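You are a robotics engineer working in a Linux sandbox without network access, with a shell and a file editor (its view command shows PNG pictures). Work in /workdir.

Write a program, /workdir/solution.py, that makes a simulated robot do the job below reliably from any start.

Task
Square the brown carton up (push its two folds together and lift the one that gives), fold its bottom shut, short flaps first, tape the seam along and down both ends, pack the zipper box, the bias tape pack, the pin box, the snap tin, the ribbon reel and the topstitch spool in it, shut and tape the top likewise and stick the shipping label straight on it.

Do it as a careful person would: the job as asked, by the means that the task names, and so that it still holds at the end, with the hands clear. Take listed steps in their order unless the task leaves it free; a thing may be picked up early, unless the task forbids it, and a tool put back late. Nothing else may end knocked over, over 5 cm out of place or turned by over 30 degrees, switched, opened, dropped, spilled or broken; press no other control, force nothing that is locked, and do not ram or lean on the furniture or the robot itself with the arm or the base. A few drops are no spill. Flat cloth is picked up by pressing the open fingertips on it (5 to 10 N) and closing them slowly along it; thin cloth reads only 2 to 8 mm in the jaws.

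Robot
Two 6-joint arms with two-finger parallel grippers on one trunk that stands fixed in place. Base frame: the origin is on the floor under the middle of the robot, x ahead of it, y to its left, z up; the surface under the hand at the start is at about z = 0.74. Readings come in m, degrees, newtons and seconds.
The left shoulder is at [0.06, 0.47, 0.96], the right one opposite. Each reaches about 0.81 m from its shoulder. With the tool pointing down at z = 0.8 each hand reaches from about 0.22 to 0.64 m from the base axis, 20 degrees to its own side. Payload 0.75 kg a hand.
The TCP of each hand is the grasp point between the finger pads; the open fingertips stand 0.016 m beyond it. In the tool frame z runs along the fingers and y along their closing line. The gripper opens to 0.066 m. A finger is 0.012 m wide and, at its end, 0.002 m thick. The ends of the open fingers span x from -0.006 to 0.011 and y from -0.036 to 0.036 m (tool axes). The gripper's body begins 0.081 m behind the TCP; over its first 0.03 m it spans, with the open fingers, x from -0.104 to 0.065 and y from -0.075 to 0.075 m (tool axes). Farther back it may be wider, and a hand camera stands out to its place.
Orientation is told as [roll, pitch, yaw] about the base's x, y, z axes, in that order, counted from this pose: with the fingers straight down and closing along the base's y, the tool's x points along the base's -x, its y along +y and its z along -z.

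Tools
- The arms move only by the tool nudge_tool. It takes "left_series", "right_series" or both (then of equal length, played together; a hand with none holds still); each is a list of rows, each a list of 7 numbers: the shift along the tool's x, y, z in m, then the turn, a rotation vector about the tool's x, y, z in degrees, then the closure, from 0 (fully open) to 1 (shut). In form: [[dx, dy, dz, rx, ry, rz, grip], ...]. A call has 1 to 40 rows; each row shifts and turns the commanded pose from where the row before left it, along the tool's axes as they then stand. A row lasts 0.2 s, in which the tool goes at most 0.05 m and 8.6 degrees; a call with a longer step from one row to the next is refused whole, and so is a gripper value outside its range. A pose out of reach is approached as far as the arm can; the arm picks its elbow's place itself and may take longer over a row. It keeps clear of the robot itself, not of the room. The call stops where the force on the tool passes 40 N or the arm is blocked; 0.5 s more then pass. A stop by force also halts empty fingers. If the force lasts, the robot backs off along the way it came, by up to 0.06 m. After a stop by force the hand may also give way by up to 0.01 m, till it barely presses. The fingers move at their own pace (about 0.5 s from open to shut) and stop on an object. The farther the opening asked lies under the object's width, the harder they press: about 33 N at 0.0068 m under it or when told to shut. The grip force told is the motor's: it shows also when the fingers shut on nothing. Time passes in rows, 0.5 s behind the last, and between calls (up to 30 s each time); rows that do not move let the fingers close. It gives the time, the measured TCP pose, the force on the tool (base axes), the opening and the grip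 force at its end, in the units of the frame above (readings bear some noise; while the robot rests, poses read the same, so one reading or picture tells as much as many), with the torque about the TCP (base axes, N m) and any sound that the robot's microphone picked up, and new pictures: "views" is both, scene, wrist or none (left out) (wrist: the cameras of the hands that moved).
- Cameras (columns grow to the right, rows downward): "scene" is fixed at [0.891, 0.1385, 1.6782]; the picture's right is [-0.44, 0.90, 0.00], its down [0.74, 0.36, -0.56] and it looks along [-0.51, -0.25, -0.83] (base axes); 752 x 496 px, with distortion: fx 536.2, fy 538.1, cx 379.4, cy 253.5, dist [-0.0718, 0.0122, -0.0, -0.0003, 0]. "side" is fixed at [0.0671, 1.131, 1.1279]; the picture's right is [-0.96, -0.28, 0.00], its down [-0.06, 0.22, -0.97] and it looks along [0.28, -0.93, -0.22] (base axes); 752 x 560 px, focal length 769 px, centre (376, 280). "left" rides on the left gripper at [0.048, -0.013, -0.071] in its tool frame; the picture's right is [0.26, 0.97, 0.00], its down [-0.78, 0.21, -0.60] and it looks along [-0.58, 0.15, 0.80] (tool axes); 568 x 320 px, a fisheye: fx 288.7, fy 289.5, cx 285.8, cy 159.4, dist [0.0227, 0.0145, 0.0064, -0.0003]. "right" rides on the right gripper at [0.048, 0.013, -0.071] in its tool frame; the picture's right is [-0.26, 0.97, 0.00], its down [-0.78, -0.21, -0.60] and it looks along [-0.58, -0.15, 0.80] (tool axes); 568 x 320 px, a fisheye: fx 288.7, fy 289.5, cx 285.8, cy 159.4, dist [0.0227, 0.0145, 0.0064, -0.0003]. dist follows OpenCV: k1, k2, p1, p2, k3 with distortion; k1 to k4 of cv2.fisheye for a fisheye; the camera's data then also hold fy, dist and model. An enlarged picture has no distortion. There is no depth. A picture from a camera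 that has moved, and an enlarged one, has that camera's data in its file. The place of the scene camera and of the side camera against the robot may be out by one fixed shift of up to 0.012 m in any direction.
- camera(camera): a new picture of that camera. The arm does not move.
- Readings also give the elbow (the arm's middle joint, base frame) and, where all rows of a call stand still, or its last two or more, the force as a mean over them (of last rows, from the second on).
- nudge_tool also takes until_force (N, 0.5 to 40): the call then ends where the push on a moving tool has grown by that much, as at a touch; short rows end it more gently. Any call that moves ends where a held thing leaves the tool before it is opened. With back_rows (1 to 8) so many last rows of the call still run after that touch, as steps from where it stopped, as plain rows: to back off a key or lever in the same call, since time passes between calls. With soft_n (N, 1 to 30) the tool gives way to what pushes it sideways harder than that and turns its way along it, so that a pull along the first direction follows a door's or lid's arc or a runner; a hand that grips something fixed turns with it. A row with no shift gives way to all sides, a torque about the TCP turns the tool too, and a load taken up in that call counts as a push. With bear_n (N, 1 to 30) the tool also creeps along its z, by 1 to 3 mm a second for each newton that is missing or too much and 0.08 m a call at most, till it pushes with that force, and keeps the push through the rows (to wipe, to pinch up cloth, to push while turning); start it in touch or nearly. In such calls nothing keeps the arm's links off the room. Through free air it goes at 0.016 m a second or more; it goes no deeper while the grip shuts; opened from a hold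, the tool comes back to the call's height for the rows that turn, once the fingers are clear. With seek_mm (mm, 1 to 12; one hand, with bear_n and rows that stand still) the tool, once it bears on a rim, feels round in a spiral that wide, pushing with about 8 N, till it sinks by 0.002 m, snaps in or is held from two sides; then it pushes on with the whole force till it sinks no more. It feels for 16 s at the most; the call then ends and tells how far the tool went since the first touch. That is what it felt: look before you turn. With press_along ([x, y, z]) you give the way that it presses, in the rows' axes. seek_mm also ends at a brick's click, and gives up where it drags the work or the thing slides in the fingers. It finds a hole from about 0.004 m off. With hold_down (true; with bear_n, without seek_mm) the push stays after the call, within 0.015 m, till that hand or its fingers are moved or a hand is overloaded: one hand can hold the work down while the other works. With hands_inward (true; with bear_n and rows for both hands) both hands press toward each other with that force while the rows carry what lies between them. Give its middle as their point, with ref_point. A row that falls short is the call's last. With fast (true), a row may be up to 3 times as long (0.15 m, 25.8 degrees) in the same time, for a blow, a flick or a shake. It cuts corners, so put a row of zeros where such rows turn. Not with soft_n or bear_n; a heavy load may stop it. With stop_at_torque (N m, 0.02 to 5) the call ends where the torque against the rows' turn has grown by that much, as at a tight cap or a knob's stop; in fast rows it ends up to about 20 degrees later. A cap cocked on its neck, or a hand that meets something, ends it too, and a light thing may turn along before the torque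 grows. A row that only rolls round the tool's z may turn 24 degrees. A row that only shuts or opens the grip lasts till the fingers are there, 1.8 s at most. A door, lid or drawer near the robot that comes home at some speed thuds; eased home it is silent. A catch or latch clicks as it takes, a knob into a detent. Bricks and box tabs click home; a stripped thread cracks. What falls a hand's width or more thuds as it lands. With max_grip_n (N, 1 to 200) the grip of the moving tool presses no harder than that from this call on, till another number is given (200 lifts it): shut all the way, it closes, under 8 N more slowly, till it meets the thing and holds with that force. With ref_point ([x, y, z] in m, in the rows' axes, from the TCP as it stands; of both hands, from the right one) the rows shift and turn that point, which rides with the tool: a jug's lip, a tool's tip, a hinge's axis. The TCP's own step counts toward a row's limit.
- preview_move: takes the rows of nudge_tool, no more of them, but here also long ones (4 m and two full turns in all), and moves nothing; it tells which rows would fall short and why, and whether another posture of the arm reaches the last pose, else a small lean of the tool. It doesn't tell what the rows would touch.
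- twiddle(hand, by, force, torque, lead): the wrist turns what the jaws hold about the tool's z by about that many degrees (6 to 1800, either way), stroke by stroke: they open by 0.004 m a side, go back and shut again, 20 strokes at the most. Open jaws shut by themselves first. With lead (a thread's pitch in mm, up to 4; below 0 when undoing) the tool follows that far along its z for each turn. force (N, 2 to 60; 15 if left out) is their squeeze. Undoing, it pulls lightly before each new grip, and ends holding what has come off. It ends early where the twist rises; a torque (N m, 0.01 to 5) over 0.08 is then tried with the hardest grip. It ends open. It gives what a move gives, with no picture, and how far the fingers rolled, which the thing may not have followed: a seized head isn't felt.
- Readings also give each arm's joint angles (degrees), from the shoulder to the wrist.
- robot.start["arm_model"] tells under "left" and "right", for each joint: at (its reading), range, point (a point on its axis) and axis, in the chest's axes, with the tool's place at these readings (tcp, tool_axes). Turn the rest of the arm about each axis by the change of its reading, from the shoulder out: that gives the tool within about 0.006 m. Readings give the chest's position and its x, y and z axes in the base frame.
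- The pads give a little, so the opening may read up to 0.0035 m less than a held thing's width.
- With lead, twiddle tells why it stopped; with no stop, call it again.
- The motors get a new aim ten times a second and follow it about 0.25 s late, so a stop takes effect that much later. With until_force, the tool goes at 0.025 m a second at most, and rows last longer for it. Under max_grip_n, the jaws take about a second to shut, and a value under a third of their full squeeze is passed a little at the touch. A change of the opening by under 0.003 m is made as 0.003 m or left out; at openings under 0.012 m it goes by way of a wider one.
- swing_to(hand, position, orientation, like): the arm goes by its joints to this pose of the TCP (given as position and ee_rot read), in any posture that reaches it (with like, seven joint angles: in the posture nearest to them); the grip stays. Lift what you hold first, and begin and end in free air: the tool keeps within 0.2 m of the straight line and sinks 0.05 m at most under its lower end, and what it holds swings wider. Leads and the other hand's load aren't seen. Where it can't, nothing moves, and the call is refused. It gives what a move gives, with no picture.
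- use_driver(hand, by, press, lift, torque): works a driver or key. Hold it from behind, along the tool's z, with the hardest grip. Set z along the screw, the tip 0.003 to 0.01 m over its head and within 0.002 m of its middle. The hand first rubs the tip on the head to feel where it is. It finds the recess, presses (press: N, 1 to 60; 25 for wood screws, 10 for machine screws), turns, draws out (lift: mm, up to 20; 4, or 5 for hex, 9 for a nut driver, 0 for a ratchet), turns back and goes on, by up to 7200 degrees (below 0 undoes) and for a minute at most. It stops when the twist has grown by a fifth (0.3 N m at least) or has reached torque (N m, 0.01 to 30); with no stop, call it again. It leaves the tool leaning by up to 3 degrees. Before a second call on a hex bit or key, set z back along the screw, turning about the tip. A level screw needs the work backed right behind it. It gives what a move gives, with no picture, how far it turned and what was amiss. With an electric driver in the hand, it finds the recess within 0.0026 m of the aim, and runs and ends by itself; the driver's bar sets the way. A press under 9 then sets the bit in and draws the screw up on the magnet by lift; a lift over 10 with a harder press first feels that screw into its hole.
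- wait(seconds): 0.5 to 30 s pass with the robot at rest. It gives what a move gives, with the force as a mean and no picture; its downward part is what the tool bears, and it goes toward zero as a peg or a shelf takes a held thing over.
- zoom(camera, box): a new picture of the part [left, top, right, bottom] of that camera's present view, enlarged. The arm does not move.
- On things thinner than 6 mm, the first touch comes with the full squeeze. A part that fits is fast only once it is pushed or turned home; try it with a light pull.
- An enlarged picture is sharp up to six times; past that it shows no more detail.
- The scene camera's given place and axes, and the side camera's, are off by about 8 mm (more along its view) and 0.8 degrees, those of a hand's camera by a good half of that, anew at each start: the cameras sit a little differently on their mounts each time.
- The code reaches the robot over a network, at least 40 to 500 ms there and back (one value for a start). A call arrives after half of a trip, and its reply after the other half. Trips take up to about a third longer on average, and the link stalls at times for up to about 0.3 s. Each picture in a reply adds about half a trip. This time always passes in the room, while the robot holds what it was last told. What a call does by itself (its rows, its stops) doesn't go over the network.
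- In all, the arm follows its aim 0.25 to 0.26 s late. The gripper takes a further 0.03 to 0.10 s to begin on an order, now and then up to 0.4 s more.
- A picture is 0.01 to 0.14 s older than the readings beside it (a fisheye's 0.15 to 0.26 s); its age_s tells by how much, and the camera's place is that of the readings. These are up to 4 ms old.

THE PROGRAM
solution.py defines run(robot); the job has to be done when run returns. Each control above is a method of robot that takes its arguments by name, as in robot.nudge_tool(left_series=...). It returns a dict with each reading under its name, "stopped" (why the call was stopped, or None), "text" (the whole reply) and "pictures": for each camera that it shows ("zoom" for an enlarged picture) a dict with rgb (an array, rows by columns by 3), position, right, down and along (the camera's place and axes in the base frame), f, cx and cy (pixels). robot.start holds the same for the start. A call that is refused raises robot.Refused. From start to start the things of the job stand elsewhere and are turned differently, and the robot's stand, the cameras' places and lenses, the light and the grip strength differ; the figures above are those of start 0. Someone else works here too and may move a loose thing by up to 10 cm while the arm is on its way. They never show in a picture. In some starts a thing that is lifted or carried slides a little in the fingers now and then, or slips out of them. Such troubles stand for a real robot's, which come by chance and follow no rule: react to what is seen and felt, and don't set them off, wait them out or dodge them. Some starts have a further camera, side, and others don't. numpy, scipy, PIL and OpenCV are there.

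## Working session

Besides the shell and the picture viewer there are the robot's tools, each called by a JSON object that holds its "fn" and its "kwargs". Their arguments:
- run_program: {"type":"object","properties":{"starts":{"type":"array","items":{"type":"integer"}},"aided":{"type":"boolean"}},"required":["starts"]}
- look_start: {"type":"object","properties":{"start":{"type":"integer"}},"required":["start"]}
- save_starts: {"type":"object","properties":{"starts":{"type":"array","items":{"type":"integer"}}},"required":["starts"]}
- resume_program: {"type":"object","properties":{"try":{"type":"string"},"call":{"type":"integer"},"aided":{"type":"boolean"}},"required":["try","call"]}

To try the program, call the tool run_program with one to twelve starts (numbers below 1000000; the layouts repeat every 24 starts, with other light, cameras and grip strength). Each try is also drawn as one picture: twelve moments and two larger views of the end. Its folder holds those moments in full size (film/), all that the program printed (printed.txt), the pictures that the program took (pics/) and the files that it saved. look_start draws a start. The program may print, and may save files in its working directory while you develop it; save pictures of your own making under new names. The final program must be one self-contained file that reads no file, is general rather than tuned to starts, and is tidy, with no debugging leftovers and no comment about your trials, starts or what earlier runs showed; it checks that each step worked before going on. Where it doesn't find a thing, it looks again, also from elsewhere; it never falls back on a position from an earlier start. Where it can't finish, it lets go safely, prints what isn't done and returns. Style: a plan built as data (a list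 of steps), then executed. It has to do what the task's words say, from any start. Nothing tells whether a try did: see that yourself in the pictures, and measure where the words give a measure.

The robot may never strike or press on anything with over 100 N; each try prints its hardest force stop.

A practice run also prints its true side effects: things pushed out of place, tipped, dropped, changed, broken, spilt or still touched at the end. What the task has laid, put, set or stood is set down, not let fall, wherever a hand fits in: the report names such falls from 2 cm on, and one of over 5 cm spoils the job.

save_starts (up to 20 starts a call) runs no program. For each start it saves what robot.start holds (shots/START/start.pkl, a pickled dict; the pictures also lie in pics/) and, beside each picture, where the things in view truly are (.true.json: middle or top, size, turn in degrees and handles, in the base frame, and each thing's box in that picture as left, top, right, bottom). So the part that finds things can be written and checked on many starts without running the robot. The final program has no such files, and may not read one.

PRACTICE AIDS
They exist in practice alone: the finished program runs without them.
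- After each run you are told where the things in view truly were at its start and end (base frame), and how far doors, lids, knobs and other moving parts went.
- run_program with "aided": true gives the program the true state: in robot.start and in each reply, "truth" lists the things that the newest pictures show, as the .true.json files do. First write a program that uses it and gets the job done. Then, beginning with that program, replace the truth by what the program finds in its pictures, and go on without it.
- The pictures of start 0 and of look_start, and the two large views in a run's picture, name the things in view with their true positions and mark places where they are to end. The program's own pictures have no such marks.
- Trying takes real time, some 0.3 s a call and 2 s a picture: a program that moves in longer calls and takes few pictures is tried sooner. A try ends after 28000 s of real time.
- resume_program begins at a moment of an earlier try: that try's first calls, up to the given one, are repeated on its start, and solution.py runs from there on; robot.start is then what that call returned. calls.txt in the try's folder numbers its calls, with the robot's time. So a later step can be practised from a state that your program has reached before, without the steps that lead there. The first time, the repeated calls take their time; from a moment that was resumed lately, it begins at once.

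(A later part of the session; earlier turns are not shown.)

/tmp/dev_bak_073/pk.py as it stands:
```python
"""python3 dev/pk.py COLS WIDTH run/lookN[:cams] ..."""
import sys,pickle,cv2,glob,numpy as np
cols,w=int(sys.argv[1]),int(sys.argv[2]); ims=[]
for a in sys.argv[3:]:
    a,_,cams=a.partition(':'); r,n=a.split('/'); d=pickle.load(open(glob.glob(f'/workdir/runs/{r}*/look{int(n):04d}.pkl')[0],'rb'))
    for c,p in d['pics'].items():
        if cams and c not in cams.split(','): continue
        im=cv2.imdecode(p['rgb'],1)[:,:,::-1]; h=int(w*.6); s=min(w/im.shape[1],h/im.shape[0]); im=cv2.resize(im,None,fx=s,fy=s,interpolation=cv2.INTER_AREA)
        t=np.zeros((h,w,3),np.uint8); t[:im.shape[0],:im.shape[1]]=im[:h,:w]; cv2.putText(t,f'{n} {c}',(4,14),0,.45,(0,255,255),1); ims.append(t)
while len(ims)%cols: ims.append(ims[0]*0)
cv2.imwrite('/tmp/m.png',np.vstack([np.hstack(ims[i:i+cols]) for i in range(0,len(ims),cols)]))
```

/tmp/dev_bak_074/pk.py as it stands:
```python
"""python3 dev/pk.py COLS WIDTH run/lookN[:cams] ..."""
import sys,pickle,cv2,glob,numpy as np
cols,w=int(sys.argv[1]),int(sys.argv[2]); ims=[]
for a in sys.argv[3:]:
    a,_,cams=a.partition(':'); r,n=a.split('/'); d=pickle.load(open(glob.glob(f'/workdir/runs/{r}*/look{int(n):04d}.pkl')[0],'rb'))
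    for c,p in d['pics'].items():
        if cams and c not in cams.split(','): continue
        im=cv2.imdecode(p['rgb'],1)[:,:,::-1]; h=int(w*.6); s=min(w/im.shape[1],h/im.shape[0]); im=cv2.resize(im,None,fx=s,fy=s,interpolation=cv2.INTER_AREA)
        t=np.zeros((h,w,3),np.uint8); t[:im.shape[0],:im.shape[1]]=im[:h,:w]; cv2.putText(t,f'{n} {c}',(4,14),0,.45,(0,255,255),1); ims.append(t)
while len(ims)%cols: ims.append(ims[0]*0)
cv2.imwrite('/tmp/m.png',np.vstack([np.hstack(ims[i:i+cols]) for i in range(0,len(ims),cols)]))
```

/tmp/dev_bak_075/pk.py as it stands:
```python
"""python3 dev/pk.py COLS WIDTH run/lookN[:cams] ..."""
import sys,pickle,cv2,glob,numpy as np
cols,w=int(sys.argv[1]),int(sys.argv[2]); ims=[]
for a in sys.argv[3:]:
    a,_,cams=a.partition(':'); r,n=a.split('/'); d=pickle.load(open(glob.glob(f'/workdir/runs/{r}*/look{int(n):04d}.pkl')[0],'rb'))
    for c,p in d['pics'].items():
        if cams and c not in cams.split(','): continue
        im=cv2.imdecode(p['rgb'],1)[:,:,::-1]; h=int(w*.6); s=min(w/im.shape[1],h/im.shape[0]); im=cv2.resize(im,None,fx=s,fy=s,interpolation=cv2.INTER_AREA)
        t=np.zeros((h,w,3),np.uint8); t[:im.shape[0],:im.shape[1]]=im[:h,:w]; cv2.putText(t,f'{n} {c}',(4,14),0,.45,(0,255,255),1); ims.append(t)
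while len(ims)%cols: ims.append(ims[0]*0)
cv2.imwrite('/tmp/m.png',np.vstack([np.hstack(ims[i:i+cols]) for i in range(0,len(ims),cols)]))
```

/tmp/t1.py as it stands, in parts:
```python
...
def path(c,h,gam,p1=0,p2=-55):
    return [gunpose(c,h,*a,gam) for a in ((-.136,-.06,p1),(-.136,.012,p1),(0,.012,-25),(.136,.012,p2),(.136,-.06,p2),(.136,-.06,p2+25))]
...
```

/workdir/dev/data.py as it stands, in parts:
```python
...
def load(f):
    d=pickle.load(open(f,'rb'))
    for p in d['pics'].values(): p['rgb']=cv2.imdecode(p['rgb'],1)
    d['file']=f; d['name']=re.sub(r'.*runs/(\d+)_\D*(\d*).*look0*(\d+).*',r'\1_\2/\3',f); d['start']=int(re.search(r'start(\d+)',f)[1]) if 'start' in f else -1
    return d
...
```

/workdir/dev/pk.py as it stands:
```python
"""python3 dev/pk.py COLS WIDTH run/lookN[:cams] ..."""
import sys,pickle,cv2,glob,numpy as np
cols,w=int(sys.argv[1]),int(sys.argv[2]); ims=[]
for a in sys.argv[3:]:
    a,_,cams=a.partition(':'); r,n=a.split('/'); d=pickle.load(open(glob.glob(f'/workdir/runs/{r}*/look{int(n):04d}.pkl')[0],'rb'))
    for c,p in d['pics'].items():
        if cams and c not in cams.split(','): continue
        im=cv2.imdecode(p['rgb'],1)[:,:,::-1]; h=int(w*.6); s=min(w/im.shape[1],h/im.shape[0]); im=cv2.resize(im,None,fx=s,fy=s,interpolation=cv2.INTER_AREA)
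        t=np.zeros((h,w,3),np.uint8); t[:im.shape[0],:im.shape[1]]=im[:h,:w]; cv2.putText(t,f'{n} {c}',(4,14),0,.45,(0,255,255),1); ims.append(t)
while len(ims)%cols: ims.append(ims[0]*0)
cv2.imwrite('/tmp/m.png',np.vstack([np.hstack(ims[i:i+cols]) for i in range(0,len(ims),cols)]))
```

```bash
cd /workdir && for k in 0 1 2 3 5 6 9 12 14 20 21; do echo "#### $k"; grep -E "^== (tape|fold_long|lay_on|stick|check)|  tape \[|SETBACK|label " runs/075_start$k/log.txt | sed -n '/== fold_long/,$p' | grep -v fold_long | cut -c1-150; done
```

```text
#### 0
== tape [] call 208 t=423
      tape [0.8 0.8 0.8 0.8 0.8 0.9 0.9 0.9 0.9 0.9 0.9 0.9] legs [0.34 0.35 0.  ] [0.79 0.7  0.64]
      tape [nan 0.6 0.7 0.9 0.9 0.9 0.9 0.8 0.8 0.8 0.9 0.9] legs [ 0.28  0.33 -0.01] [0.85 0.87 0.8 ]
      tape [nan 0.7 0.9 0.8 0.8 0.9 0.8 0.9 0.9 0.9 0.9 0.9] legs [ 0.26  0.26 -0.03] [0.65 0.61 0.6 ]
== lay_on_side [] call 484 t=951
== tape [] call 782 t=1572
      tape [0.8 0.8 0.8 0.8 0.8 0.8 0.8 0.9 0.9 0.9 0.9 0.9] legs [0.33 0.3  0.27] [0.41  nan  nan]
== stick_label [] call 860 t=1733
   [862] label 614,94,-6 moved 3,-1,0 s0.88 err -1,4,0 z 814 tilt 0
== check_label [] call 885 t=1788
   label -1,2,0 q0.98/88 {'name': 'shipping label', 'centre': [0.479, -0.126, 0.845], 'size': [0.092, 0.114, 0.0], 'yaw': -138.0, 'tilt': 0, 'foot_top
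#### 1
== tape [] call 175 t=342
      tape [0.9 0.9 0.9 0.9 0.9 0.9 1.  1.  0.9 0.9 0.9 0.9] legs [0.   0.01 0.01] [-0. -0.  0.]
      tape [nan 0.9 0.9 0.9 0.9 0.9 0.9 0.9 0.9 0.9 0.9 0.9] legs [-0.01  0.01 -0.02] [ 0. -0. -0.]
      tape [nan 0.6 0.9 1.  0.9 0.9 0.9 0.9 0.9 0.9 0.9 1. ] legs [-0.01 -0.    0.01] [ 0.01  0.01 -0.01]
   SETBACK 431 the tape does not stick [833]
#### 2
== tape [] call 286 t=541
      tape [0.8 0.9 0.9 0.9 0.9 0.9 0.9 0.9 0.9 0.9 0.9 0.9] legs [ 0.29  0.28 -0.  ] [0.56 0.47 0.43]
      tape [0.9 0.8 0.9 0.9 0.9 0.9 0.9 0.9 0.9 0.9 0.9 0.9] legs [0.29 0.28 0.  ] [0.83 0.74 0.62]
      tape [0.9 nan 0.9 0.9 0.9 0.9 0.9 0.9 0.9 1.  1.  1. ] legs [ 0.27  0.27 -0.  ] [0.7  0.63 0.54]
== lay_on_side [] call 534 t=1018
   SETBACK 543 the jaws missed a flap [632, 474]
   SETBACK 558 the jaws missed a flap [632, 474]
   SETBACK 573 the jaws missed a flap [632, 474]
#### 3
== tape [] call 233 t=441
      tape [0.9 0.9 0.9 0.9 0.9 0.9 0.9 0.9 0.9 0.9 0.9 0.9] legs [0.26 0.28 0.24] [ 0.95  0.   -0.01]
      tape [0.9 0.9 0.9 0.9 0.9 0.9 0.9 0.9 0.9 0.8 0.9 0.9] legs [0.26 0.27 0.26] [ 0.92 -0.   -0.03]
      tape [0.6 0.6 0.9 0.9 0.8 0.8 0.8 0.8 0.8 0.8 0.8 0.9] legs [0.22 0.24 0.22] [ 0.88 -0.02  0.01]
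== lay_on_side [] call 509 t=920
   SETBACK 526 the carton is not seen clearly [648]
   SETBACK 531 the carton is not seen clearly [648]
   SETBACK 536 the carton is not seen clearly [648]
#### 5
== tape [] call 254 t=535
      tape [0.8 0.8 0.9 0.9 0.9 0.9 0.9 0.9 0.9 0.9 0.9 0.9] legs [0.27 0.26 0.23] [0.55 0.44 0.39]
== lay_on_side [] call 332 t=704
   SETBACK 341 the jaws missed a flap [632, 474]
   SETBACK 356 the jaws missed a flap [632, 474]
   SETBACK 371 the jaws missed a flap [632, 474]
#### 6
== tape [] call 342 t=663
      tape [0.8 0.8 0.8 0.8 0.9 0.9 0.9 0.9 0.9 0.9 0.9 1. ] legs [0.26 0.29 0.24] [0.71 0.62 0.08]
      tape [nan 0.9 0.9 0.9 0.9 0.9 0.9 0.9 0.9 0.9 0.9 1. ] legs [0.25 0.3  0.28] [0.59 0.56 0.05]
      tape [nan nan 0.9 0.8 0.9 0.8 0.9 0.9 0.9 0.9 0.9 1. ] legs [0.38 0.35 0.32] [ nan 0.5  0.06]
== lay_on_side [] call 626 t=1184
   SETBACK 701 stopped in row 5 (left hand): the force on the tool passed its limit at 46 N (the readings are from after the stop); the commanded pose
   SETBACK 710 stopped in row 3 (left hand): the force on the tool passed its limit at 40 N (the readings are from after the stop); the commanded pose
   SETBACK 719 stopped in row 5 (left hand): the force on the tool passed its limit at 44 N (the readings are from after the stop); the commanded pose
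#### 9
== tape [] call 242 t=481
      tape [0.8 0.8 0.8 0.8 0.9 0.9 0.9 0.9 0.9 0.9 0.9 1. ] legs [0.26 0.29 0.  ] [0.69 0.61 0.56]
      tape [0.7 0.9 0.9 0.9 0.9 0.9 0.9 0.9 0.9 0.9 0.9 0.9] legs [0.29 0.28 0.02] [ nan 0.75 0.73]
      tape [0.8 0.9 0.9 0.9 0.9 0.9 0.9 0.9 0.9 0.9 0.9 1. ] legs [ 0.27  0.26 -0.01] [0.66 0.61 0.56]
== lay_on_side [] call 508 t=993
== tape [] call 780 t=1556
      tape [0.8 0.8 0.8 0.8 0.8 0.9 0.9 0.9 0.9 0.9 0.9 1. ] legs [0.3  0.28 0.26] [0.32  nan  nan]
== stick_label [] call 861 t=1720
   [863] label 595,136,4 moved 3,-1,0 s0.88 err 1,-3,0 z 814 tilt 0
== check_label [] call 887 t=1777
   label -3,1,0 q0.97/88 {'name': 'shipping label', 'centre': [0.48, -0.117, 0.845], 'size': [0.092, 0.114, 0.0], 'yaw': -138.0, 'tilt': 0, 'foot_top_
#### 12
== tape [] call 217 t=435
      tape [0.8 0.9 0.9 0.9 0.9 0.9 0.9 0.9 0.9 0.9 0.9 0.9] legs [ 0.31  0.27 -0.01] [0.76 0.7  0.03]
      tape [nan 0.9 0.9 0.8 0.8 0.9 0.9 0.9 0.9 0.9 0.9 0.9] legs [ 0.41  0.38 -0.  ] [0.81 0.78 0.01]
      tape [0.7 0.9 0.9 0.8 0.8 0.8 0.9 0.9 0.9 0.9 0.9 0.9] legs [0.35 0.36 0.01] [0.57 0.51 0.01]
== lay_on_side [] call 497 t=946
== tape [] call 785 t=1520
      tape [0.8 0.8 0.8 0.8 0.9 0.9 0.9 0.9 0.9 0.9 0.9 0.9] legs [0.29 0.26 0.25] [0.25 0.17  nan]
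== stick_label [] call 865 t=1674
   [867] label 633,183,-12 moved 3,1,0 s0.88 err 1,6,0 z 814 tilt 0
== check_label [] call 890 t=1725
   label -6,-1,0 q1.00/86 {'name': 'shipping label', 'centre': [0.476, -0.125, 0.845], 'size': [0.092, 0.114, 0.0], 'yaw': -140.0, 'tilt': 0, 'foot_to
#### 14
== tape [] call 241 t=484
   SETBACK 243 the right arm does not reach [ 0.465 -0.551  0.884] [827, 719]
#### 20
== tape [] call 209 t=394
   SETBACK 315 the tape gun is not in its place [829, 748, 151]
#### 21
== tape [] call 334 t=680
      tape [0.8 0.8 0.9 0.9 0.9 0.9 0.9 0.9 0.9 0.9 0.9 0.9] legs [0.27 0.25 0.  ] [0.93 0.88 0.03]
      tape [0.6 0.6 0.9 0.9 0.9 0.9 0.9 0.9 0.9 0.9 0.9 0.9] legs [ 0.25  0.22 -0.02] [ nan 0.94 0.02]
      tape [0.7 0.9 0.9 0.9 0.9 0.9 0.9 0.9 0.9 0.9 0.9 0.9] legs [0.24 0.21 0.  ] [ nan 0.78 0.02]
== lay_on_side [] call 612 t=1220
   SETBACK 621 the jaws missed a flap [632, 474]
   SETBACK 637 the jaws missed a flap [632, 474]
   SETBACK 652 the jaws missed a flap [632, 474]
```

```bash
cd /workdir && for k in 0 1 3 5 12; do echo "#### $k"; sed -n '/== tape/,/  tape \[/p' runs/075_start$k/log.txt | awk '/  tape \[/{print; exit} {print}' | sed 's/NOTE [0-9]* //; s/^ *//; s/guess //; s/carton/c/' | grep -v "^\[[0-9]*\] c " | cut -c1-130; done
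```

```text
#### 0
== tape [] call 208 t=423
[210] tape gun 460,-594,10 moved -2,-1,0 s0.77
[220] roller 118,0,31 seen 105,3,33 s0.60 aside 0 w 21.8 true 115,3,30
heard: rip
[224] dab 0.000 -0.022 lag 0.017: read 130,-3,-34 true 137,-1,-40 c 0,-1,136 -0
[228] dab -0.003 -0.007 lag 0.015: read 131,-2,-18 true 138,-2,-25 c 0,-1,136 -0
heard: rip
[232] dab -0.004 0.008 lag 0.014: read 131,-2,-3 true 136,1,-9 c 0,-1,136 -0
heard: rip
[236] dab -0.004 0.020 lag 0.002: read 119,-2,14 true 123,1,9 c 0,-1,136 -0
[238] dab 0.004 0.020 lag 0.006: read 116,-2,14 true 119,0,11 c 0,-1,136 -0
[240] dab 0.007 0.020 lag 0.010: read 116,-2,14 true 119,0,11 c 0,-1,136 -0
[243] roller 120,0,31 seen 107,5,29 s0.49 aside -2 w 21.8 true 118,5,28
[246] roller 116,0,12 seen 104,1,11 s0.64 aside -5 w 21.8 true 111,0,11
heard: rip
[248] roller 83,0,12 seen 73,-1,10 s0.81 aside -6 w 21.8 true 77,-29,11
heard: rip
[250] roller 58,0,12 seen 48,0,11 s0.80 aside -5 w 21.8 true 47,0,12
heard: rip
[252] roller 36,0,12 seen 45,-1,12 s0.51 aside -5 w 21.8 true 29,-2,11
heard: rip, rip
[256] three quarters: read -36,11,4 true -24,2,12 c 0,4,136 -0
heard: rip, rip
[258] end: read -125,8,-2 true -107,-1,12 c 0,4,136 -0
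heard: rip
[262] dab 0.000 0.016 lag 0.011: read -123,4,3 true -136,-6,-6 c 0,4,136 -0
heard: rip
[266] dab 0.000 0.000 lag 0.011: read -123,4,-12 true -135,-5,-22 c 0,5,136 -0
heard: rip
[270] dab 0.000 -0.015 lag 0.009: read -121,4,-28 true -138,-6,-40 c 0,5,136 -0
[274] dab 0.001 -0.030 lag 0.009: read -121,3,-43 true -137,-4,-56 c 0,5,136 -0
heard: snap
[285] tape gun 465,-599,10 moved 5,-5,0 s0.68 err 3,2,0 z 740 tilt 0
tape [0.8 0.8 0.8 0.8 0.8 0.9 0.9 0.9 0.9 0.9 0.9 0.9] legs [0.34 0.35 0.  ] [0.79 0.7  0.64]
#### 1
== tape [] call 175 t=342
[177] tape gun 454,-555,5 moved -3,-10,0 s0.71
[187] roller 115,0,31 seen 106,4,31 s0.62 aside 0 w 21.8 true 112,4,31
[191] dab 0.000 -0.022 lag 0.011: read 124,-4,-31 true 136,3,-50 c -3,0,136 1
[195] dab 0.000 -0.007 lag 0.010: read 123,-3,-15 true 135,3,-35 c -3,0,136 1
[199] dab 0.000 0.008 lag 0.010: read 122,-4,-1 true 134,3,-20 c -3,0,136 1
[203] dab 0.001 0.020 lag 0.010: read 122,-4,10 true 135,3,-10 c -3,0,136 1
[206] roller 117,0,34 seen 149,-6,40 s0.50 aside -2 w 23.0 true 127,3,16
heard: rip
[209] roller 114,0,12 seen 109,3,12 s0.63 aside 1 w 21.8 true 110,4,12
heard: rip
[211] roller 79,0,12 seen 63,-2,11 s0.71 aside 0 w 22.7 true 60,-3,12
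heard: rip, rip
[213] roller 53,0,12 seen 38,-2,11 s0.70 aside 0 w 22.7 true 34,-1,11
[215] roller 29,0,12 seen 24,0,12 s0.47 aside 1 w 21.8 true 26,-1,12
heard: rip, rip
[219] three quarters: read -41,12,-1 true -15,0,12 c -3,5,136 1
heard: rip, rip
[221] end: read -130,11,-6 true -102,-2,13 c -3,5,136 1
heard: rip
[225] dab 0.000 0.016 lag 0.010: read -122,10,7 true -138,2,-12 c -3,5,136 1
[229] dab 0.000 0.000 lag 0.009: read -121,10,-8 true -137,2,-26 c -3,5,136 1
[233] dab 0.001 -0.015 lag 0.010: read -121,10,-25 true -140,2,-45 c -2,5,136 1
[237] dab 0.001 -0.030 lag 0.010: read -120,9,-39 true -139,0,-60 c -3,6,136 1
heard: snap
[248] tape gun 464,-555,5 moved 11,0,0 s0.70 err 0,-1,0 z 740 tilt 0
tape [0.9 0.9 0.9 0.9 0.9 0.9 1.  1.  0.9 0.9 0.9 0.9] legs [0.   0.01 0.01] [-0. -0.  0.]
#### 3
== tape [] call 233 t=441
[235] tape gun 523,-543,6 moved 22,-40,0 s0.68
[245] roller 117,0,32 seen 99,10,30 s0.60 aside 0 w 21.7 true 110,6,29
heard: rip
[249] dab 0.000 -0.022 lag 0.018: read 131,-9,-30 true 130,5,-45 c -8,3,136 1
heard: rip
[253] dab -0.004 -0.007 lag 0.014: read 131,-10,-16 true 130,4,-32 c -8,3,136 1
heard: rip
[257] dab -0.004 0.008 lag 0.014: read 131,-9,0 true 130,6,-16 c -7,2,136 1
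heard: rip
[261] dab -0.004 0.020 lag 0.010: read 127,-8,19 true 124,5,4 c -8,1,136 1
[264] roller 118,0,35 seen 121,-2,33 s0.34 aside -8 w 22.3 true 118,0,20
[267] roller 116,0,12 seen 104,3,12 s0.58 aside -6 w 21.7 true 109,1,12
heard: rip
[269] roller 80,0,12 seen 72,-7,10 s0.72 aside -8 w 21.8 true 147,-82,10
heard: rip
[271] roller 58,0,12 seen 58,-6,16 s0.70 aside -3 w 21.8 true 51,-4,11
heard: rip
[273] roller 33,0,12 seen 35,-5,16 s0.59 aside 0 w 21.7 true 36,-6,12
heard: rip
[277] three quarters: read -37,17,6 true -17,0,13 c -9,7,136 1
heard: rip, rip
[279] end: read -125,15,0 true -103,-4,12 c -9,7,136 1
heard: rip
heard: rip
[283] dab 0.000 0.016 lag 0.020: read -132,12,9 true -145,-4,-8 c -8,8,136 1
[287] dab -0.006 0.000 lag 0.013: read -131,10,-13 true -145,-6,-33 c -8,8,136 1
[291] dab -0.006 -0.015 lag 0.013: read -131,11,-28 true -145,-4,-48 c -8,8,136 1
[295] dab -0.006 -0.030 lag 0.012: read -130,11,-44 true -146,-2,-65 c -8,8,136 1
heard: snap
[306] tape gun 533,-542,7 moved 10,0,0 s0.68 err -4,-10,-1 z 740 tilt 0
tape [0.9 0.9 0.9 0.9 0.9 0.9 0.9 0.9 0.9 0.9 0.9 0.9] legs [0.26 0.28 0.24] [ 0.95  0.   -0.01]
#### 5
== tape [] call 254 t=535
[256] tape gun 447,-558,5 moved -4,-11,0 s0.71
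[266] roller 120,0,29 seen 108,3,30 s0.66 aside 0 w 21.8 true 115,2,28
heard: rip
[270] dab 0.000 -0.022 lag 0.012: read 125,-1,-33 true 139,5,-51 c 2,4,136 0
heard: rip
[274] dab 0.000 -0.007 lag 0.012: read 125,-1,-17 true 139,6,-36 c 2,4,136 0
heard: rip
[278] dab 0.000 0.008 lag 0.012: read 125,-1,-1 true 139,5,-20 c 2,4,136 0
[282] dab 0.000 0.020 lag 0.012: read 125,-2,11 true 139,4,-8 c 2,4,136 0
[285] roller 117,0,34 seen 135,0,40 s0.42 aside -2 w 23.0 true 124,2,17
heard: rip
[288] roller 115,0,12 seen 106,3,12 s0.63 aside -2 w 21.8 true 110,1,10
heard: rip
[290] roller 80,0,12 seen 62,-2,10 s0.72 aside -4 w 22.3 true 65,-15,11
heard: rip
[292] roller 54,0,12 seen 41,-1,11 s0.68 aside -2 w 22.3 true 37,-3,11
heard: rip
[294] roller 31,0,12 seen 30,-1,15 s0.47 aside -1 w 21.8 true 28,-2,11
heard: rip
[298] three quarters: read -39,12,1 true -13,5,11 c 2,8,136 0
heard: rip, rip
[300] end: read -129,10,-5 true -100,2,12 c 2,8,136 0
heard: rip
heard: rip
[304] dab 0.000 0.016 lag 0.012: read -124,9,8 true -134,3,-7 c 1,9,136 0
heard: rip
[308] dab 0.000 0.000 lag 0.011: read -123,9,-9 true -136,3,-26 c 1,9,136 0
heard: rip
[312] dab 0.000 -0.015 lag 0.010: read -122,8,-25 true -135,3,-43 c 1,9,136 0
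[316] dab 0.000 -0.030 lag 0.009: read -121,9,-39 true -135,2,-58 c 2,10,136 0
heard: snap
[327] tape gun 453,-556,6 moved 7,2,0 s0.71 err -5,-3,0 z 740 tilt 0
tape [0.8 0.8 0.9 0.9 0.9 0.9 0.9 0.9 0.9 0.9 0.9 0.9] legs [0.27 0.26 0.23] [0.55 0.44 0.39]
#### 12
== tape [] call 217 t=435
[219] tape gun 458,-550,7 moved -2,-5,0 s0.70
[231] roller 117,0,33 seen 109,2,33 s0.62 aside 0 w 21.8 true 115,2,34
heard: rip
[235] dab 0.000 -0.022 lag 0.015: read 128,-3,-29 true 136,-3,-33 c 0,-2,136 0
[239] dab -0.001 -0.007 lag 0.013: read 127,-2,-15 true 137,-2,-22 c 0,-2,136 0
heard: rip
[243] dab -0.001 0.008 lag 0.013: read 127,-3,1 true 137,-3,-6 c 0,-2,136 0
[247] dab -0.001 0.020 lag -0.001: read 113,-1,16 true 120,-1,12 c 0,-2,136 0
heard: rip
[249] dab 0.010 0.020 lag 0.010: read 112,-2,16 true 119,-2,11 c 0,-2,136 0
[252] roller 117,0,35 seen 105,4,37 s0.52 aside -1 w 21.8 true 119,3,31
[255] roller 111,0,12 seen 102,1,12 s0.63 aside -5 w 21.8 true 110,1,12
heard: rip
[257] roller 79,0,12 seen 73,-2,10 s0.87 aside -6 w 21.8 true 75,-6,11
heard: rip
[259] roller 55,0,12 seen 50,-1,11 s0.65 aside -5 w 21.8 true 49,-2,11
heard: rip
[261] roller 29,0,12 seen 20,-1,12 s0.47 aside -4 w 21.8 true 26,-4,11
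heard: rip, rip
[265] three quarters: read -41,7,2 true -17,-5,12 c 0,-1,136 0
heard: rip, rip
[267] end: read -126,4,-5 true -100,-6,12 c 0,-1,136 0
heard: rip
heard: rip
[271] dab 0.000 0.016 lag 0.015: read -127,0,6 true -138,-8,-8 c 0,-1,136 0
heard: rip
[275] dab -0.001 0.000 lag 0.013: read -126,1,-11 true -137,-9,-26 c 0,-1,136 0
[279] dab -0.001 -0.015 lag 0.012: read -125,3,-28 true -136,-6,-44 c 0,-1,136 0
[283] dab -0.001 -0.030 lag 0.011: read -123,3,-42 true -137,-6,-60 c 0,-1,136 0
heard: snap
[294] tape gun 467,-553,6 moved 8,-3,0 s0.69 err 4,1,0 z 740 tilt 0
tape [0.8 0.9 0.9 0.9 0.9 0.9 0.9 0.9 0.9 0.9 0.9 0.9] legs [ 0.31  0.27 -0.01] [0.76 0.7  0.03]
```

```bash
cd /workdir && for k in 0 2 3 5 6 9 12 21; do echo "#### $k"; sed -n '/== lay_on_side/,/== centre/p' runs/075_start$k/log.txt | sed 's/^ *//; s/gun([^)]*)//' | head -8 | cut -c1-215; done
```

```text
#### 0
== lay_on_side [] call 484 t=951
[487] carton 464,-175,-58 sh 87 fl 88,90,90,90 q0.82/338 err 3,0,0 sh 88 fl 90,92,90,90 
[493] pinched: l e=-2,2,-6 F=-4,7,2 w=3.0 r e=3,-7,0 F=7,-4,0 w=0.0   [493] T carton(374,-219,881 yaw -59.0 tilt 81)  bt=2 lt=27 lw=88 rb=91 rt=5 rw=88
== set_upright [] call 498 t=986
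[501] carton 399,-204,-49 sh 86 fl 88,90,89,90 q0.90/207 err 0,4,0 sh 88 fl 90,90,90,90 
[506] pinched: l e=0,-1,-1 F=-3,4,1 w=2.2 r e=0,0,3 F=1,-1,0 w=65.9   [506] T carton(363,-236,742 yaw -49.0 tilt 0)  bb=90 bt=0 ft=0 lb=90 lt=11 lw=88
== centre_carton [] call 509 t=1018
#### 2
== lay_on_side [] call 534 t=1018
[537] carton 436,-164,-48 sh 87 fl 86,90,90,90 q0.77/353 err 5,1,0 sh 88 fl 90,93,90,91 
[543] pinched: l e=-5,7,-21 F=-10,14,-2 w=0.0 r e=19,-21,19 F=12,-11,4 w=0.0   [543] T carton(354,-214,897 yaw -52.0 tilt 90)  bt=1 lt=1 lw=87 rb=92 rt=2 rw=87
SETBACK 543 the jaws missed a flap [632, 474]
[552] carton 418,-163,-45 sh 87 fl 86,90,89,90 q0.77/313 err 5,1,0 sh 88 fl 90,92,90,90 
[558] pinched: l e=-15,5,-22 F=-17,18,0 w=0.0 r e=21,-23,19 F=16,-12,5 w=0.0   [558] T carton(359,-237,884 yaw -43.0 tilt 90)  bt=-1 lt=2 lw=87 rb=92 rt=1 rw=87
SETBACK 558 the jaws missed a flap [632, 474]
[567] carton 409,-172,-40 sh 88 fl 86,89,89,90 q0.71/341 err 5,1,0 sh 88 fl 90,92,90,90 
#### 3
== lay_on_side [] call 509 t=920
[512] carton 485,-236,-57 sh 87 fl 88,90,89,90 q0.80/356 err 3,-11,-2 sh 88 fl 90,90,90,90 
[518] pinched: l e=3,2,-4 F=-2,5,2 w=3.0 r e=3,-8,3 F=9,-4,0 w=0.0   [518] T carton(408,-262,885 yaw -58.0 tilt 88)  bt=2 lt=38 lw=87 rb=90 rt=0 rw=87
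NOTE 520 left hand out of reach, approached as far as the arm can: row 3 (row 3: the arm can't take that pose from this posture; short by 0.013 m and 3.0 degrees)
== set_upright [] call 523 t=949
[526] T carton(282,-25,739 yaw -90.0 tilt 28)  bb=90 bt=0 lb=89 lt=19 lw=87 rt=0
SETBACK 526 the carton is not seen clearly [648]
[531] T carton(282,-25,739 yaw -90.0 tilt 27)  bb=90 bt=0 lb=89 lt=19 lw=87 rt=0
#### 5
== lay_on_side [] call 332 t=704
[335] carton 433,-155,-47 sh 87 fl 88,90,89,90 q0.78/368 err -4,-3,-1 sh 88 fl 90,92,90,92 
[341] pinched: l e=-5,10,-22 F=-13,17,-1 w=0.0 r e=20,-24,17 F=13,-12,4 w=0.0   [341] T carton(380,-212,884 yaw -49.0 tilt 90)  bb=90 bt=1 lt=2 lw=87 rb=92 rw=87
SETBACK 341 the jaws missed a flap [632, 474]
[350] carton 432,-142,-39 sh 88 fl 88,90,89,90 q0.78/355 err -4,-3,0 sh 88 fl 90,92,90,92 
[356] pinched: l e=-11,4,-19 F=-14,14,1 w=0.0 r e=21,-22,15 F=15,-8,4 w=0.0   [356] T carton(388,-211,884 yaw -40.0 tilt 90)  bb=90 bt=1 lt=2 lw=87 rb=92 rw=87
SETBACK 356 the jaws missed a flap [632, 474]
NOTE 363 left hand out of reach, approached as far as the arm can: row 6 (row 6: the arm can't take that pose from this posture; short by 0.015 m and 4.0 degrees)
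#### 6
== lay_on_side [] call 626 t=1184
[629] carton 478,-210,-60 sh 87 fl 88,90,90,90 q0.87/337 err 3,-9,-1 sh 88 fl 90,90,90,90 
[635] pinched: l e=2,2,-8 F=-4,7,3 w=2.7 r e=2,-5,4 F=7,-4,-1 w=0.0   [635] T carton(398,-230,884 yaw -62.0 tilt 88)  bt=3 lt=35 lw=87 rb=89 rt=0 rw=87
== set_upright [] call 640 t=1218
[643] carton 413,-177,-48 sh 88 fl 87,90,90,90 q0.87/246 err 4,-6,-2 sh 88 fl 90,90,90,90 
[648] pinched: l e=0,-1,-2 F=-3,4,0 w=2.3 r e=0,0,2 F=2,0,0 w=65.9   [648] T carton(373,-196,744 yaw -46.0 tilt 1)  bb=90 bt=0 ft=0 lb=89 lt=17 lw=87
== centre_carton [] call 651 t=1248
#### 9
== lay_on_side [] call 508 t=993
[511] carton 462,-196,-47 sh 87 fl 88,90,89,90 q0.76/343 err 2,-5,-1 sh 88 fl 90,90,90,90 
[517] pinched: l e=-1,1,-6 F=-5,8,2 w=3.2 r e=5,-7,0 F=9,-3,1 w=0.0   [517] T carton(382,-252,879 yaw -47.0 tilt 82)  bt=2 lt=27 lw=87 rb=90 rt=3 rw=87
== set_upright [] call 522 t=1028
[525] carton 401,-210,-53 sh 86 fl 89,90,90,90 q0.91/207 err -1,-1,-1 sh 88 fl 90,90,90,90 
[530] pinched: l e=0,-1,-1 F=-2,4,1 w=2.4 r e=0,1,4 F=2,1,0 w=65.9   [530] T carton(364,-232,743 yaw -51.0 tilt 1)  bb=90 bt=0 ft=0 lb=90 lt=11 lw=87
== centre_carton [] call 533 t=1060
#### 12
== lay_on_side [] call 497 t=946
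[500] carton 482,-192,-56 sh 87 fl 89,90,89,89 q0.79/369 err 3,0,0 sh 88 fl 90,90,90,90 
[506] pinched: l e=0,0,-5 F=-4,9,1 w=2.6 r e=5,-7,3 F=8,-4,0 w=0.0   [506] T carton(405,-234,887 yaw -57.0 tilt 88)  bt=3 lt=33 lw=87 rb=90 rt=0 rw=87
== set_upright [] call 511 t=979
[514] carton 414,-188,-44 sh 87 fl 88,90,88,89 q0.88/257 err 2,4,0 sh 88 fl 90,90,90,90 
[519] pinched: l e=0,-1,-2 F=-3,3,2 w=2.6 r e=-1,0,4 F=1,0,0 w=65.7   [519] T carton(377,-222,742 yaw -43.0 tilt 0)  bb=90 bt=0 ft=1 lb=89 lt=15 lw=87
== centre_carton [] call 522 t=1009
#### 21
== lay_on_side [] call 612 t=1220
[615] carton 490,-211,-57 sh 88 fl 89,90,88,90 q0.78/378 err 5,-5,-1 sh 88 fl 90,93,90,92 
[621] pinched: l e=3,13,-21 F=-8,16,1 w=0.0 r e=18,-28,15 F=11,-14,4 w=0.0   [621] T carton(423,-254,883 yaw -59.0 tilt 90)  bt=3 lt=2 lw=87 rb=92 rt=0 rw=87
SETBACK 621 the jaws missed a flap [632, 474]
[631] carton 483,-198,-52 sh 87 fl 89,90,89,90 q0.76/349 err 5,-5,0 sh 88 fl 90,93,90,92 
[637] pinched: l e=-4,7,-21 F=-8,14,0 w=0.0 r e=15,-21,15 F=9,-10,3 w=0.0   [637] T carton(397,-234,897 yaw -56.0 tilt 90)  bt=1 lt=1 lw=87 rb=92 rt=2 rw=87
SETBACK 637 the jaws missed a flap [632, 474]
[646] carton 468,-188,-50 sh 87 fl 88,89,89,90 q0.79/311 err 7,-5,-1 sh 88 fl 90,93,90,92 
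```

```bash
cd /workdir && cat > /tmp/ft.py <<'P'
import sys,glob,pickle
sys.path.insert(0,'/workdir/dev')
for k in sys.argv[1:]:
    out=[];last=None
    for f in sorted(glob.glob(f'/workdir/runs/075_start{k}/look*.pkl')):
        d=pickle.load(open(f,'rb'))
        if d['step'] not in('fold_short_flaps','crease_short_flaps','fold_long_flaps','tape','lay_on_side'): 
            if d['step']=='set_upright': break
            continue
        T=d['T']; g=lambda n:T.get('brown carton %s top flap'%n,{}).get('now')
        v=tuple(g(n) for n in('front','back','left','right'))
        if last is None: last=[0,0,0,0]
        ch=[(n,x) for n,x,l in zip('fblr',v,last) if x is not None and abs(x-l)>.9]
        for i,x in enumerate(v):
            if x is not None and abs(x-last[i])>.9: last[i]=x
        if ch: out.append(f"{f[-8:-4].lstrip('0')}{d['step'][:6]}:"+','.join(f'{n}{x:.0f}' for n,x in ch))
    print(k,' '.join(out))
P
python3 /tmp/ft.py 0 1 2 3 5 6 9 12 21; python3 dev/pk.py 3 420 075_start5/335 075_start5/341 075_start21/621 075_start2/543 075_start12/506; grep -n "glob" dev/pk.py | head -2
```

```text
0 176crease:b1 337tape:b4 339tape:b3 343tape:b1 434tape:b4 440tape:b1 493lay_on:b2,l27,r6
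1 142crease:b1 219tape:b-0 248tape:f1 381tape:b3 387tape:b1
2 253crease:b1 543lay_on:l2,r2 558lay_on:b-2,r1 573lay_on:b-6,r2
3 201crease:b1 362tape:b-1 407tape:f1 459tape:b3 465tape:b1 518lay_on:b3,l39
5 221crease:f2,b1 248fold_l:f5 298tape:b-1 316tape:b0 341lay_on:b2,l2 371lay_on:r2
6 316crease:b1 635lay_on:b3,l36
9 209crease:b1 517lay_on:b2,l28,r4
12 185crease:b1 349tape:b4 355tape:b1 492tape:f1 506lay_on:b3,l33
21 308crease:b1 465tape:b3 471tape:b1 510tape:f4 607tape:f4 621lay_on:b3,l2 637lay_on:b1,r2
2:import sys,pickle,cv2,glob,numpy as np
5:    a,_,cams=a.partition(':'); r,n=a.split('/'); d=pickle.load(open(glob.glob(f'/workdir/runs/{r}*/look{int(n):04d}.pkl')[0],'rb'))
```

View /tmp/m.png

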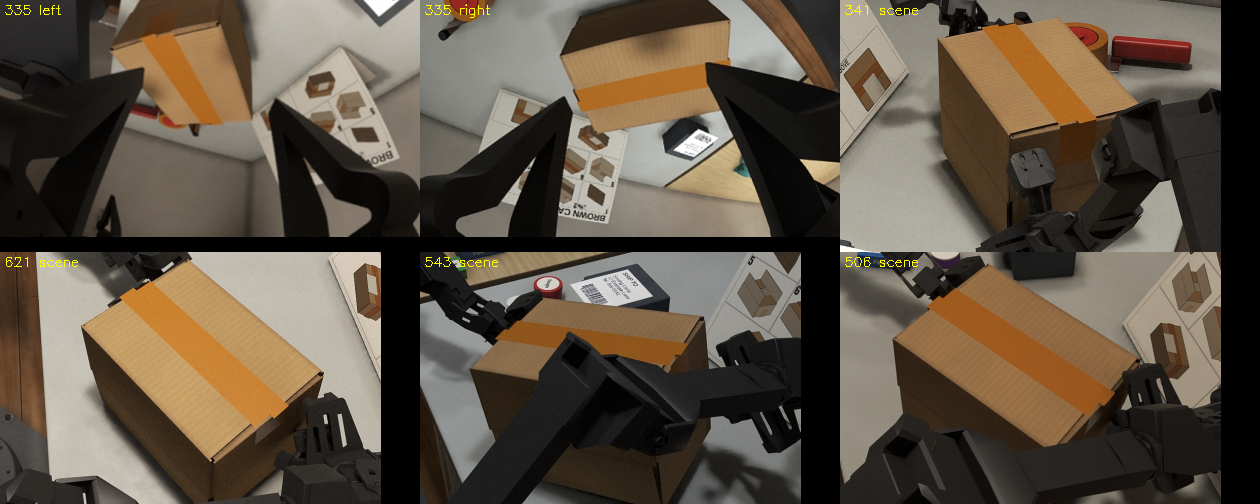

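```bash
cd /workdir && cat > /tmp/ft.py <<'P'
import sys,glob,pickle
for k in sys.argv[1:]:
    out=[]
    for f in sorted(glob.glob(f'/workdir/runs/075_start{k}/look*.pkl')):
        d=pickle.load(open(f,'rb'))
        if d['step'] not in('fold_short_flaps','crease_short_flaps','fold_long_flaps'): 
            if d['step']=='tape': break
            continue
        T=d['T']; g=lambda n:T.get('brown carton %s top flap'%n,{}).get('now')
        if g('front') is not None: out.append(f"{f[-8:-4].lstrip('0')}{d['step'][:6]}:f{g('front')}/b{g('back')}")
    print(k,' '.join(out))
P
python3 /tmp/ft.py 0 1 2 3 5 6 9 12 14 20 21; sed -n '/== stand_up/,/== tape/p' runs/075_start5/log.txt | sed 's/^ *//; s/gun([^)]*)//' | cut -c1-200; echo; sed -n '/== tape/,$p' runs/075_start14/log.txt | cut -c1-200;  sed -n '/== tape/,$p' runs/075_start20/log.txt | grep -v rip | cut -c1-130
```

```text
0 
1 142crease:f0.0/b1.3 169fold_l:f0.9/bNone
2 
3 
5 221crease:f2.4/b1.1 228crease:f2.8/bNone 248fold_l:f4.9/b0.3
6 
9 
12 
14 
20 
21 
== stand_up [] call 192 t=376
[195] flat 516,-167 -106 sh 76 q0.85/373 err -6,-2,0 sh 74.9 tilt 0
[200] pinched: l e=1,-1,1 F=-2,2,3 w=2.4 r e=1,2,1 F=-1,0,1 w=3.6   [200] T carton(520,-194,744 yaw -106.0 tilt 2)  bb=0 fb=2 lb=0 lw=91 rb=-2 rw=91
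== fold_short_flaps [] call 205 t=412
[208] carton 442,-143,-45 sh 88 fl 0,18,-1,-6 q0.83/512 err -3,-3,-1 sh 88 fl 1,18,0,-6 
[215] carton 450,-150,-44 sh 88 fl 0,56,-3,57 q0.83/468 err -4,-3,0 sh 88 fl -1,55,-2,59 
== crease_short_flaps [] call 215 t=449
STOP 219 stopped in row 7 (right hand): the held thing left the tool; the commanded pose is now the measured one
[221] shut: l e=-1,2,-2 F=1,0,1 w=66.0 r e=2,0,9 F=1,0,-3 w=17.3   [221] T carton(398,-210,884 yaw -43.0 tilt 90)  bb=0 bt=1 fb=-1 ft=2 rb=161 rw=86
STOP 226 stopped in row 7 (right hand): the held thing left the tool; the commanded pose is now the measured one
[228] shut: l e=-1,2,-2 F=0,1,0 w=66.0 r e=0,2,5 F=1,0,-3 w=16.6   [228] T carton(390,-202,879 yaw -45.0 tilt 90)  bb=0 fb=-1 ft=2 lb=159 lt=0 lw=87
[233] carton 449,-142,-45 sh 88 fl -1,92,-1,93 q0.83/488 err -3,-2,0 sh 88 fl -1,92,0,94 
== fold_long_flaps [] call 233 t=488
[238] pinched: l e=0,0,1 F=5,-5,1 w=0.0 r e=1,0,1 F=4,2,3 w=2.4   [238] T carton(388,-199,876 yaw -45.0 tilt 90)  bb=0 fb=0 lb=93 lw=87 rb=92 rw=87
[246] both held: l e=12,-1,32 F=5,2,18 w=0.0 r e=3,4,17 F=-5,-4,19 w=0.0   [246] T carton(372,-209,876 yaw -46.0 tilt 90)  bb=90 fb=90 lb=93 lw=87 rb=92 rw=87
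[248] carton 431,-150,-46 sh 90 fl 94,90,89,90 q0.86/144 err -6,1,0 sh 88 fl 90,92,90,93 
[254] carton 428,-158,-46 sh 88 fl 90,90,89,90 q0.93/290 err -4,-1,0 sh 88 fl 90,92,90,96 
== tape [] call 254 t=535

== tape [] call 241 t=484
   [243] tape gun 517,-539,-6 moved 7,-43,0 s0.66
   SETBACK 243 the right arm does not reach [ 0.465 -0.551  0.884] [827, 719]
GAVE UP the right arm does not reach [ 0.465 -0.551  0.884]
== tape [] call 209 t=394
   [211] tape gun 453,-555,7 moved -2,-7,0 s0.71
   NOTE 220 heard: thud
   STOP 220 stopped in row 7 (right hand): the held thing left the tool; the commanded pose is now the measured one
   [222] roller guess 117,0,47 seen 114,-16,48 s0.07 aside 0 w 0.0 
   [226] dab 0.000 -0.022 lag 0.002: read 115,2,-12 true ? carton 0,1,136 0
   [228] dab 0.008 -0.022 lag 0.001: read 107,3,-11 true ? carton 0,1,136 0
   [230] dab 0.016 -0.022 lag 0.002: read 99,3,-11 true ? carton 0,1,136 0
   [234] dab 0.016 -0.007 lag 0.001: read 98,4,3 true ? carton 0,1,136 0
   [236] dab 0.016 -0.007 lag 0.001: read 98,3,3 true ? carton 0,1,136 0
   [238] dab 0.016 -0.007 lag 0.001: read 98,3,4 true ? carton 0,1,136 0
   [242] dab 0.016 0.008 lag 0.001: read 98,3,19 true ? carton 0,1,136 0
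   [244] dab 0.016 0.008 lag 0.001: read 98,3,19 true ? carton 0,1,136 0
   [246] dab 0.016 0.008 lag 0.000: read 97,3,19 true ? carton 0,1,136 0
   [250] dab 0.016 0.020 lag 0.001: read 98,2,31 true ? carton 0,1,136 0
   [252] dab 0.016 0.020 lag 0.001: read 98,1,31 true ? carton 0,1,136 0
   [254] dab 0.016 0.020 lag 0.001: read 98,1,31 true ? carton 0,1,136 0
   [257] roller guess 118,0,52 seen 119,-2,52 s0.06 aside 0 w 0.0 
   [260] roller guess 106,0,12 seen 107,-1,12 s0.04 aside 0 w 0.0 
   [262] roller guess 87,0,12 seen 85,-4,12 s0.05 aside 0 w 0.0 
   [264] roller guess 56,0,12 seen 55,-4,12 s0.02 aside 0 w 0.0 
   [266] roller guess 26,0,12 seen 36,-11,13 s0.05 aside 0 w 0.0 
   [270] three quarters: read -49,9,-3 true ? carton 1,2,136 0
   [272] end: read -134,9,-4 true ? carton 1,2,136 0
   [276] dab 0.000 0.016 lag -0.000: read -112,10,26 true ? carton 1,2,136 0
   [278] dab 0.010 0.016 lag -0.001: read -101,10,26 true ? carton 1,2,136 0
   [280] dab 0.016 0.016 lag -0.000: read -96,9,27 true ? carton 1,2,136 0
   [284] dab 0.016 0.000 lag -0.001: read -95,10,10 true ? carton 1,2,136 0
   [286] dab 0.016 0.000 lag -0.002: read -94,10,10 true ? carton 1,2,136 0
   [288] dab 0.016 0.000 lag -0.002: read -94,10,10 true ? carton 1,2,136 0
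   [292] dab 0.016 -0.015 lag 0.001: read -97,11,-5 true ? carton 1,2,136 0
   [294] dab 0.016 -0.015 lag 0.000: read -96,10,-6 true ? carton 1,2,136 0
   [296] dab 0.016 -0.015 lag 0.000: read -96,10,-6 true ? carton 1,2,136 0
   [300] dab 0.016 -0.030 lag -0.001: read -95,12,-20 true ? carton 1,2,136 0
   [302] dab 0.016 -0.030 lag -0.001: read -95,12,-20 true ? carton 1,2,136 0
   [304] dab 0.016 -0.030 lag -0.001: read -95,12,-20 true ? carton 1,2,136 0
   [315] tape gun None moved none s0.22 err none z 740 tilt 0
   SETBACK 315 the tape gun is not in its place [829, 748, 151]
GAVE UP the tape gun is not in its place
```

```bash
cd /workdir && for k in 0 1 2 3 5 6 9 12 14 16 20 21; do echo "#### $k: $(grep -c 'shut 0' runs/075_start$k/log.txt) picks"; awk '/^==/{s=$2" "$3" "$4} /thud|missed 0|left the tool|put 0.00|None moved/{ if (s !~ /crease/) print s": "$0}' runs/075_start$k/log.txt | sed 's/; the commanded.*//; s/  */ /g' | cut -c1-150; awk '/ moved /{ split($0,a," moved "); split(a[2],b," "); split(b[1],c,","); if (c[1]*c[1]+c[2]*c[2]>400) print "   MOVED "$0}' runs/075_start$k/log.txt | sed 's/  */ /g' | cut -c1-120; done; grep -l thud runs/07*/log.txt runs/06*/log.txt 2>/dev/null
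```

```text
#### 0: 16 picks
pack ['topstitch spool']: [680] topstitch spool None moved none s0.04 err none z 740 tilt 0
pack ['topstitch spool']: [683] topstitch spool None moved none s0.12 err none z 740 tilt 0
#### 1: 3 picks
#### 2: 4 picks
#### 3: 2 picks
 MOVED [235] tape gun 523,-543,6 moved 22,-40,0 s0.68
#### 5: 5 picks
 MOVED [32] bias tape pack 338,108,87 moved -55,-4,0 s0.71 err -5,-3,0 z 740 tilt 0
#### 6: 8 picks
 MOVED [60] pin box 315,-142,74 moved -27,-56,0 s0.84 err 14,21,-1 z 740 tilt 0
 MOVED [63] pin box 300,-171,74 moved -15,-29,0 s0.80 err -1,-8,-1 z 740 tilt 0
 MOVED [696] snap tin 627,205,74 moved 14,21,0 s0.81 err 6,-6,0 z 740 tilt 0
#### 9: 20 picks
clear_table [] call: STOP 76 stopped in row 3 (right hand): the held thing left the tool
clear_table [] call: missed 0.0170
clear_table [] call: STOP 87 stopped in row 4 (right hand): the held thing left the tool
clear_table [] call: missed 0.0108
#### 12: 17 picks
#### 14: 3 picks
clear_table [] call: NOTE 54 heard: thud
 MOVED [243] tape gun 517,-539,-6 moved 7,-43,0 s0.66
#### 16: 3 picks
#### 20: 3 picks
tape [] call: NOTE 220 heard: thud
tape [] call: STOP 220 stopped in row 7 (right hand): the held thing left the tool
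tape [] call: [315] tape gun None moved none s0.22 err none z 740 tilt 0
#### 21: 5 picks
clear_table [] call: NOTE 23 heard: thud
clear_table [] call: STOP 23 stopped in row 4 (left hand): the held thing left the tool
clear_table [] call: [32] pin box None moved none s0.03 err none z 740 tilt 0
clear_table [] call: missed 0.0000
clear_table [] call: missed 0.0000
 MOVED [336] tape gun 548,-522,4 moved 39,-25,0 s0.64
runs/071_start0/log.txt
runs/073_start2/log.txt
runs/073_start20/log.txt
runs/075_start14/log.txt
runs/075_start20/log.txt
runs/075_start21/log.txt
```

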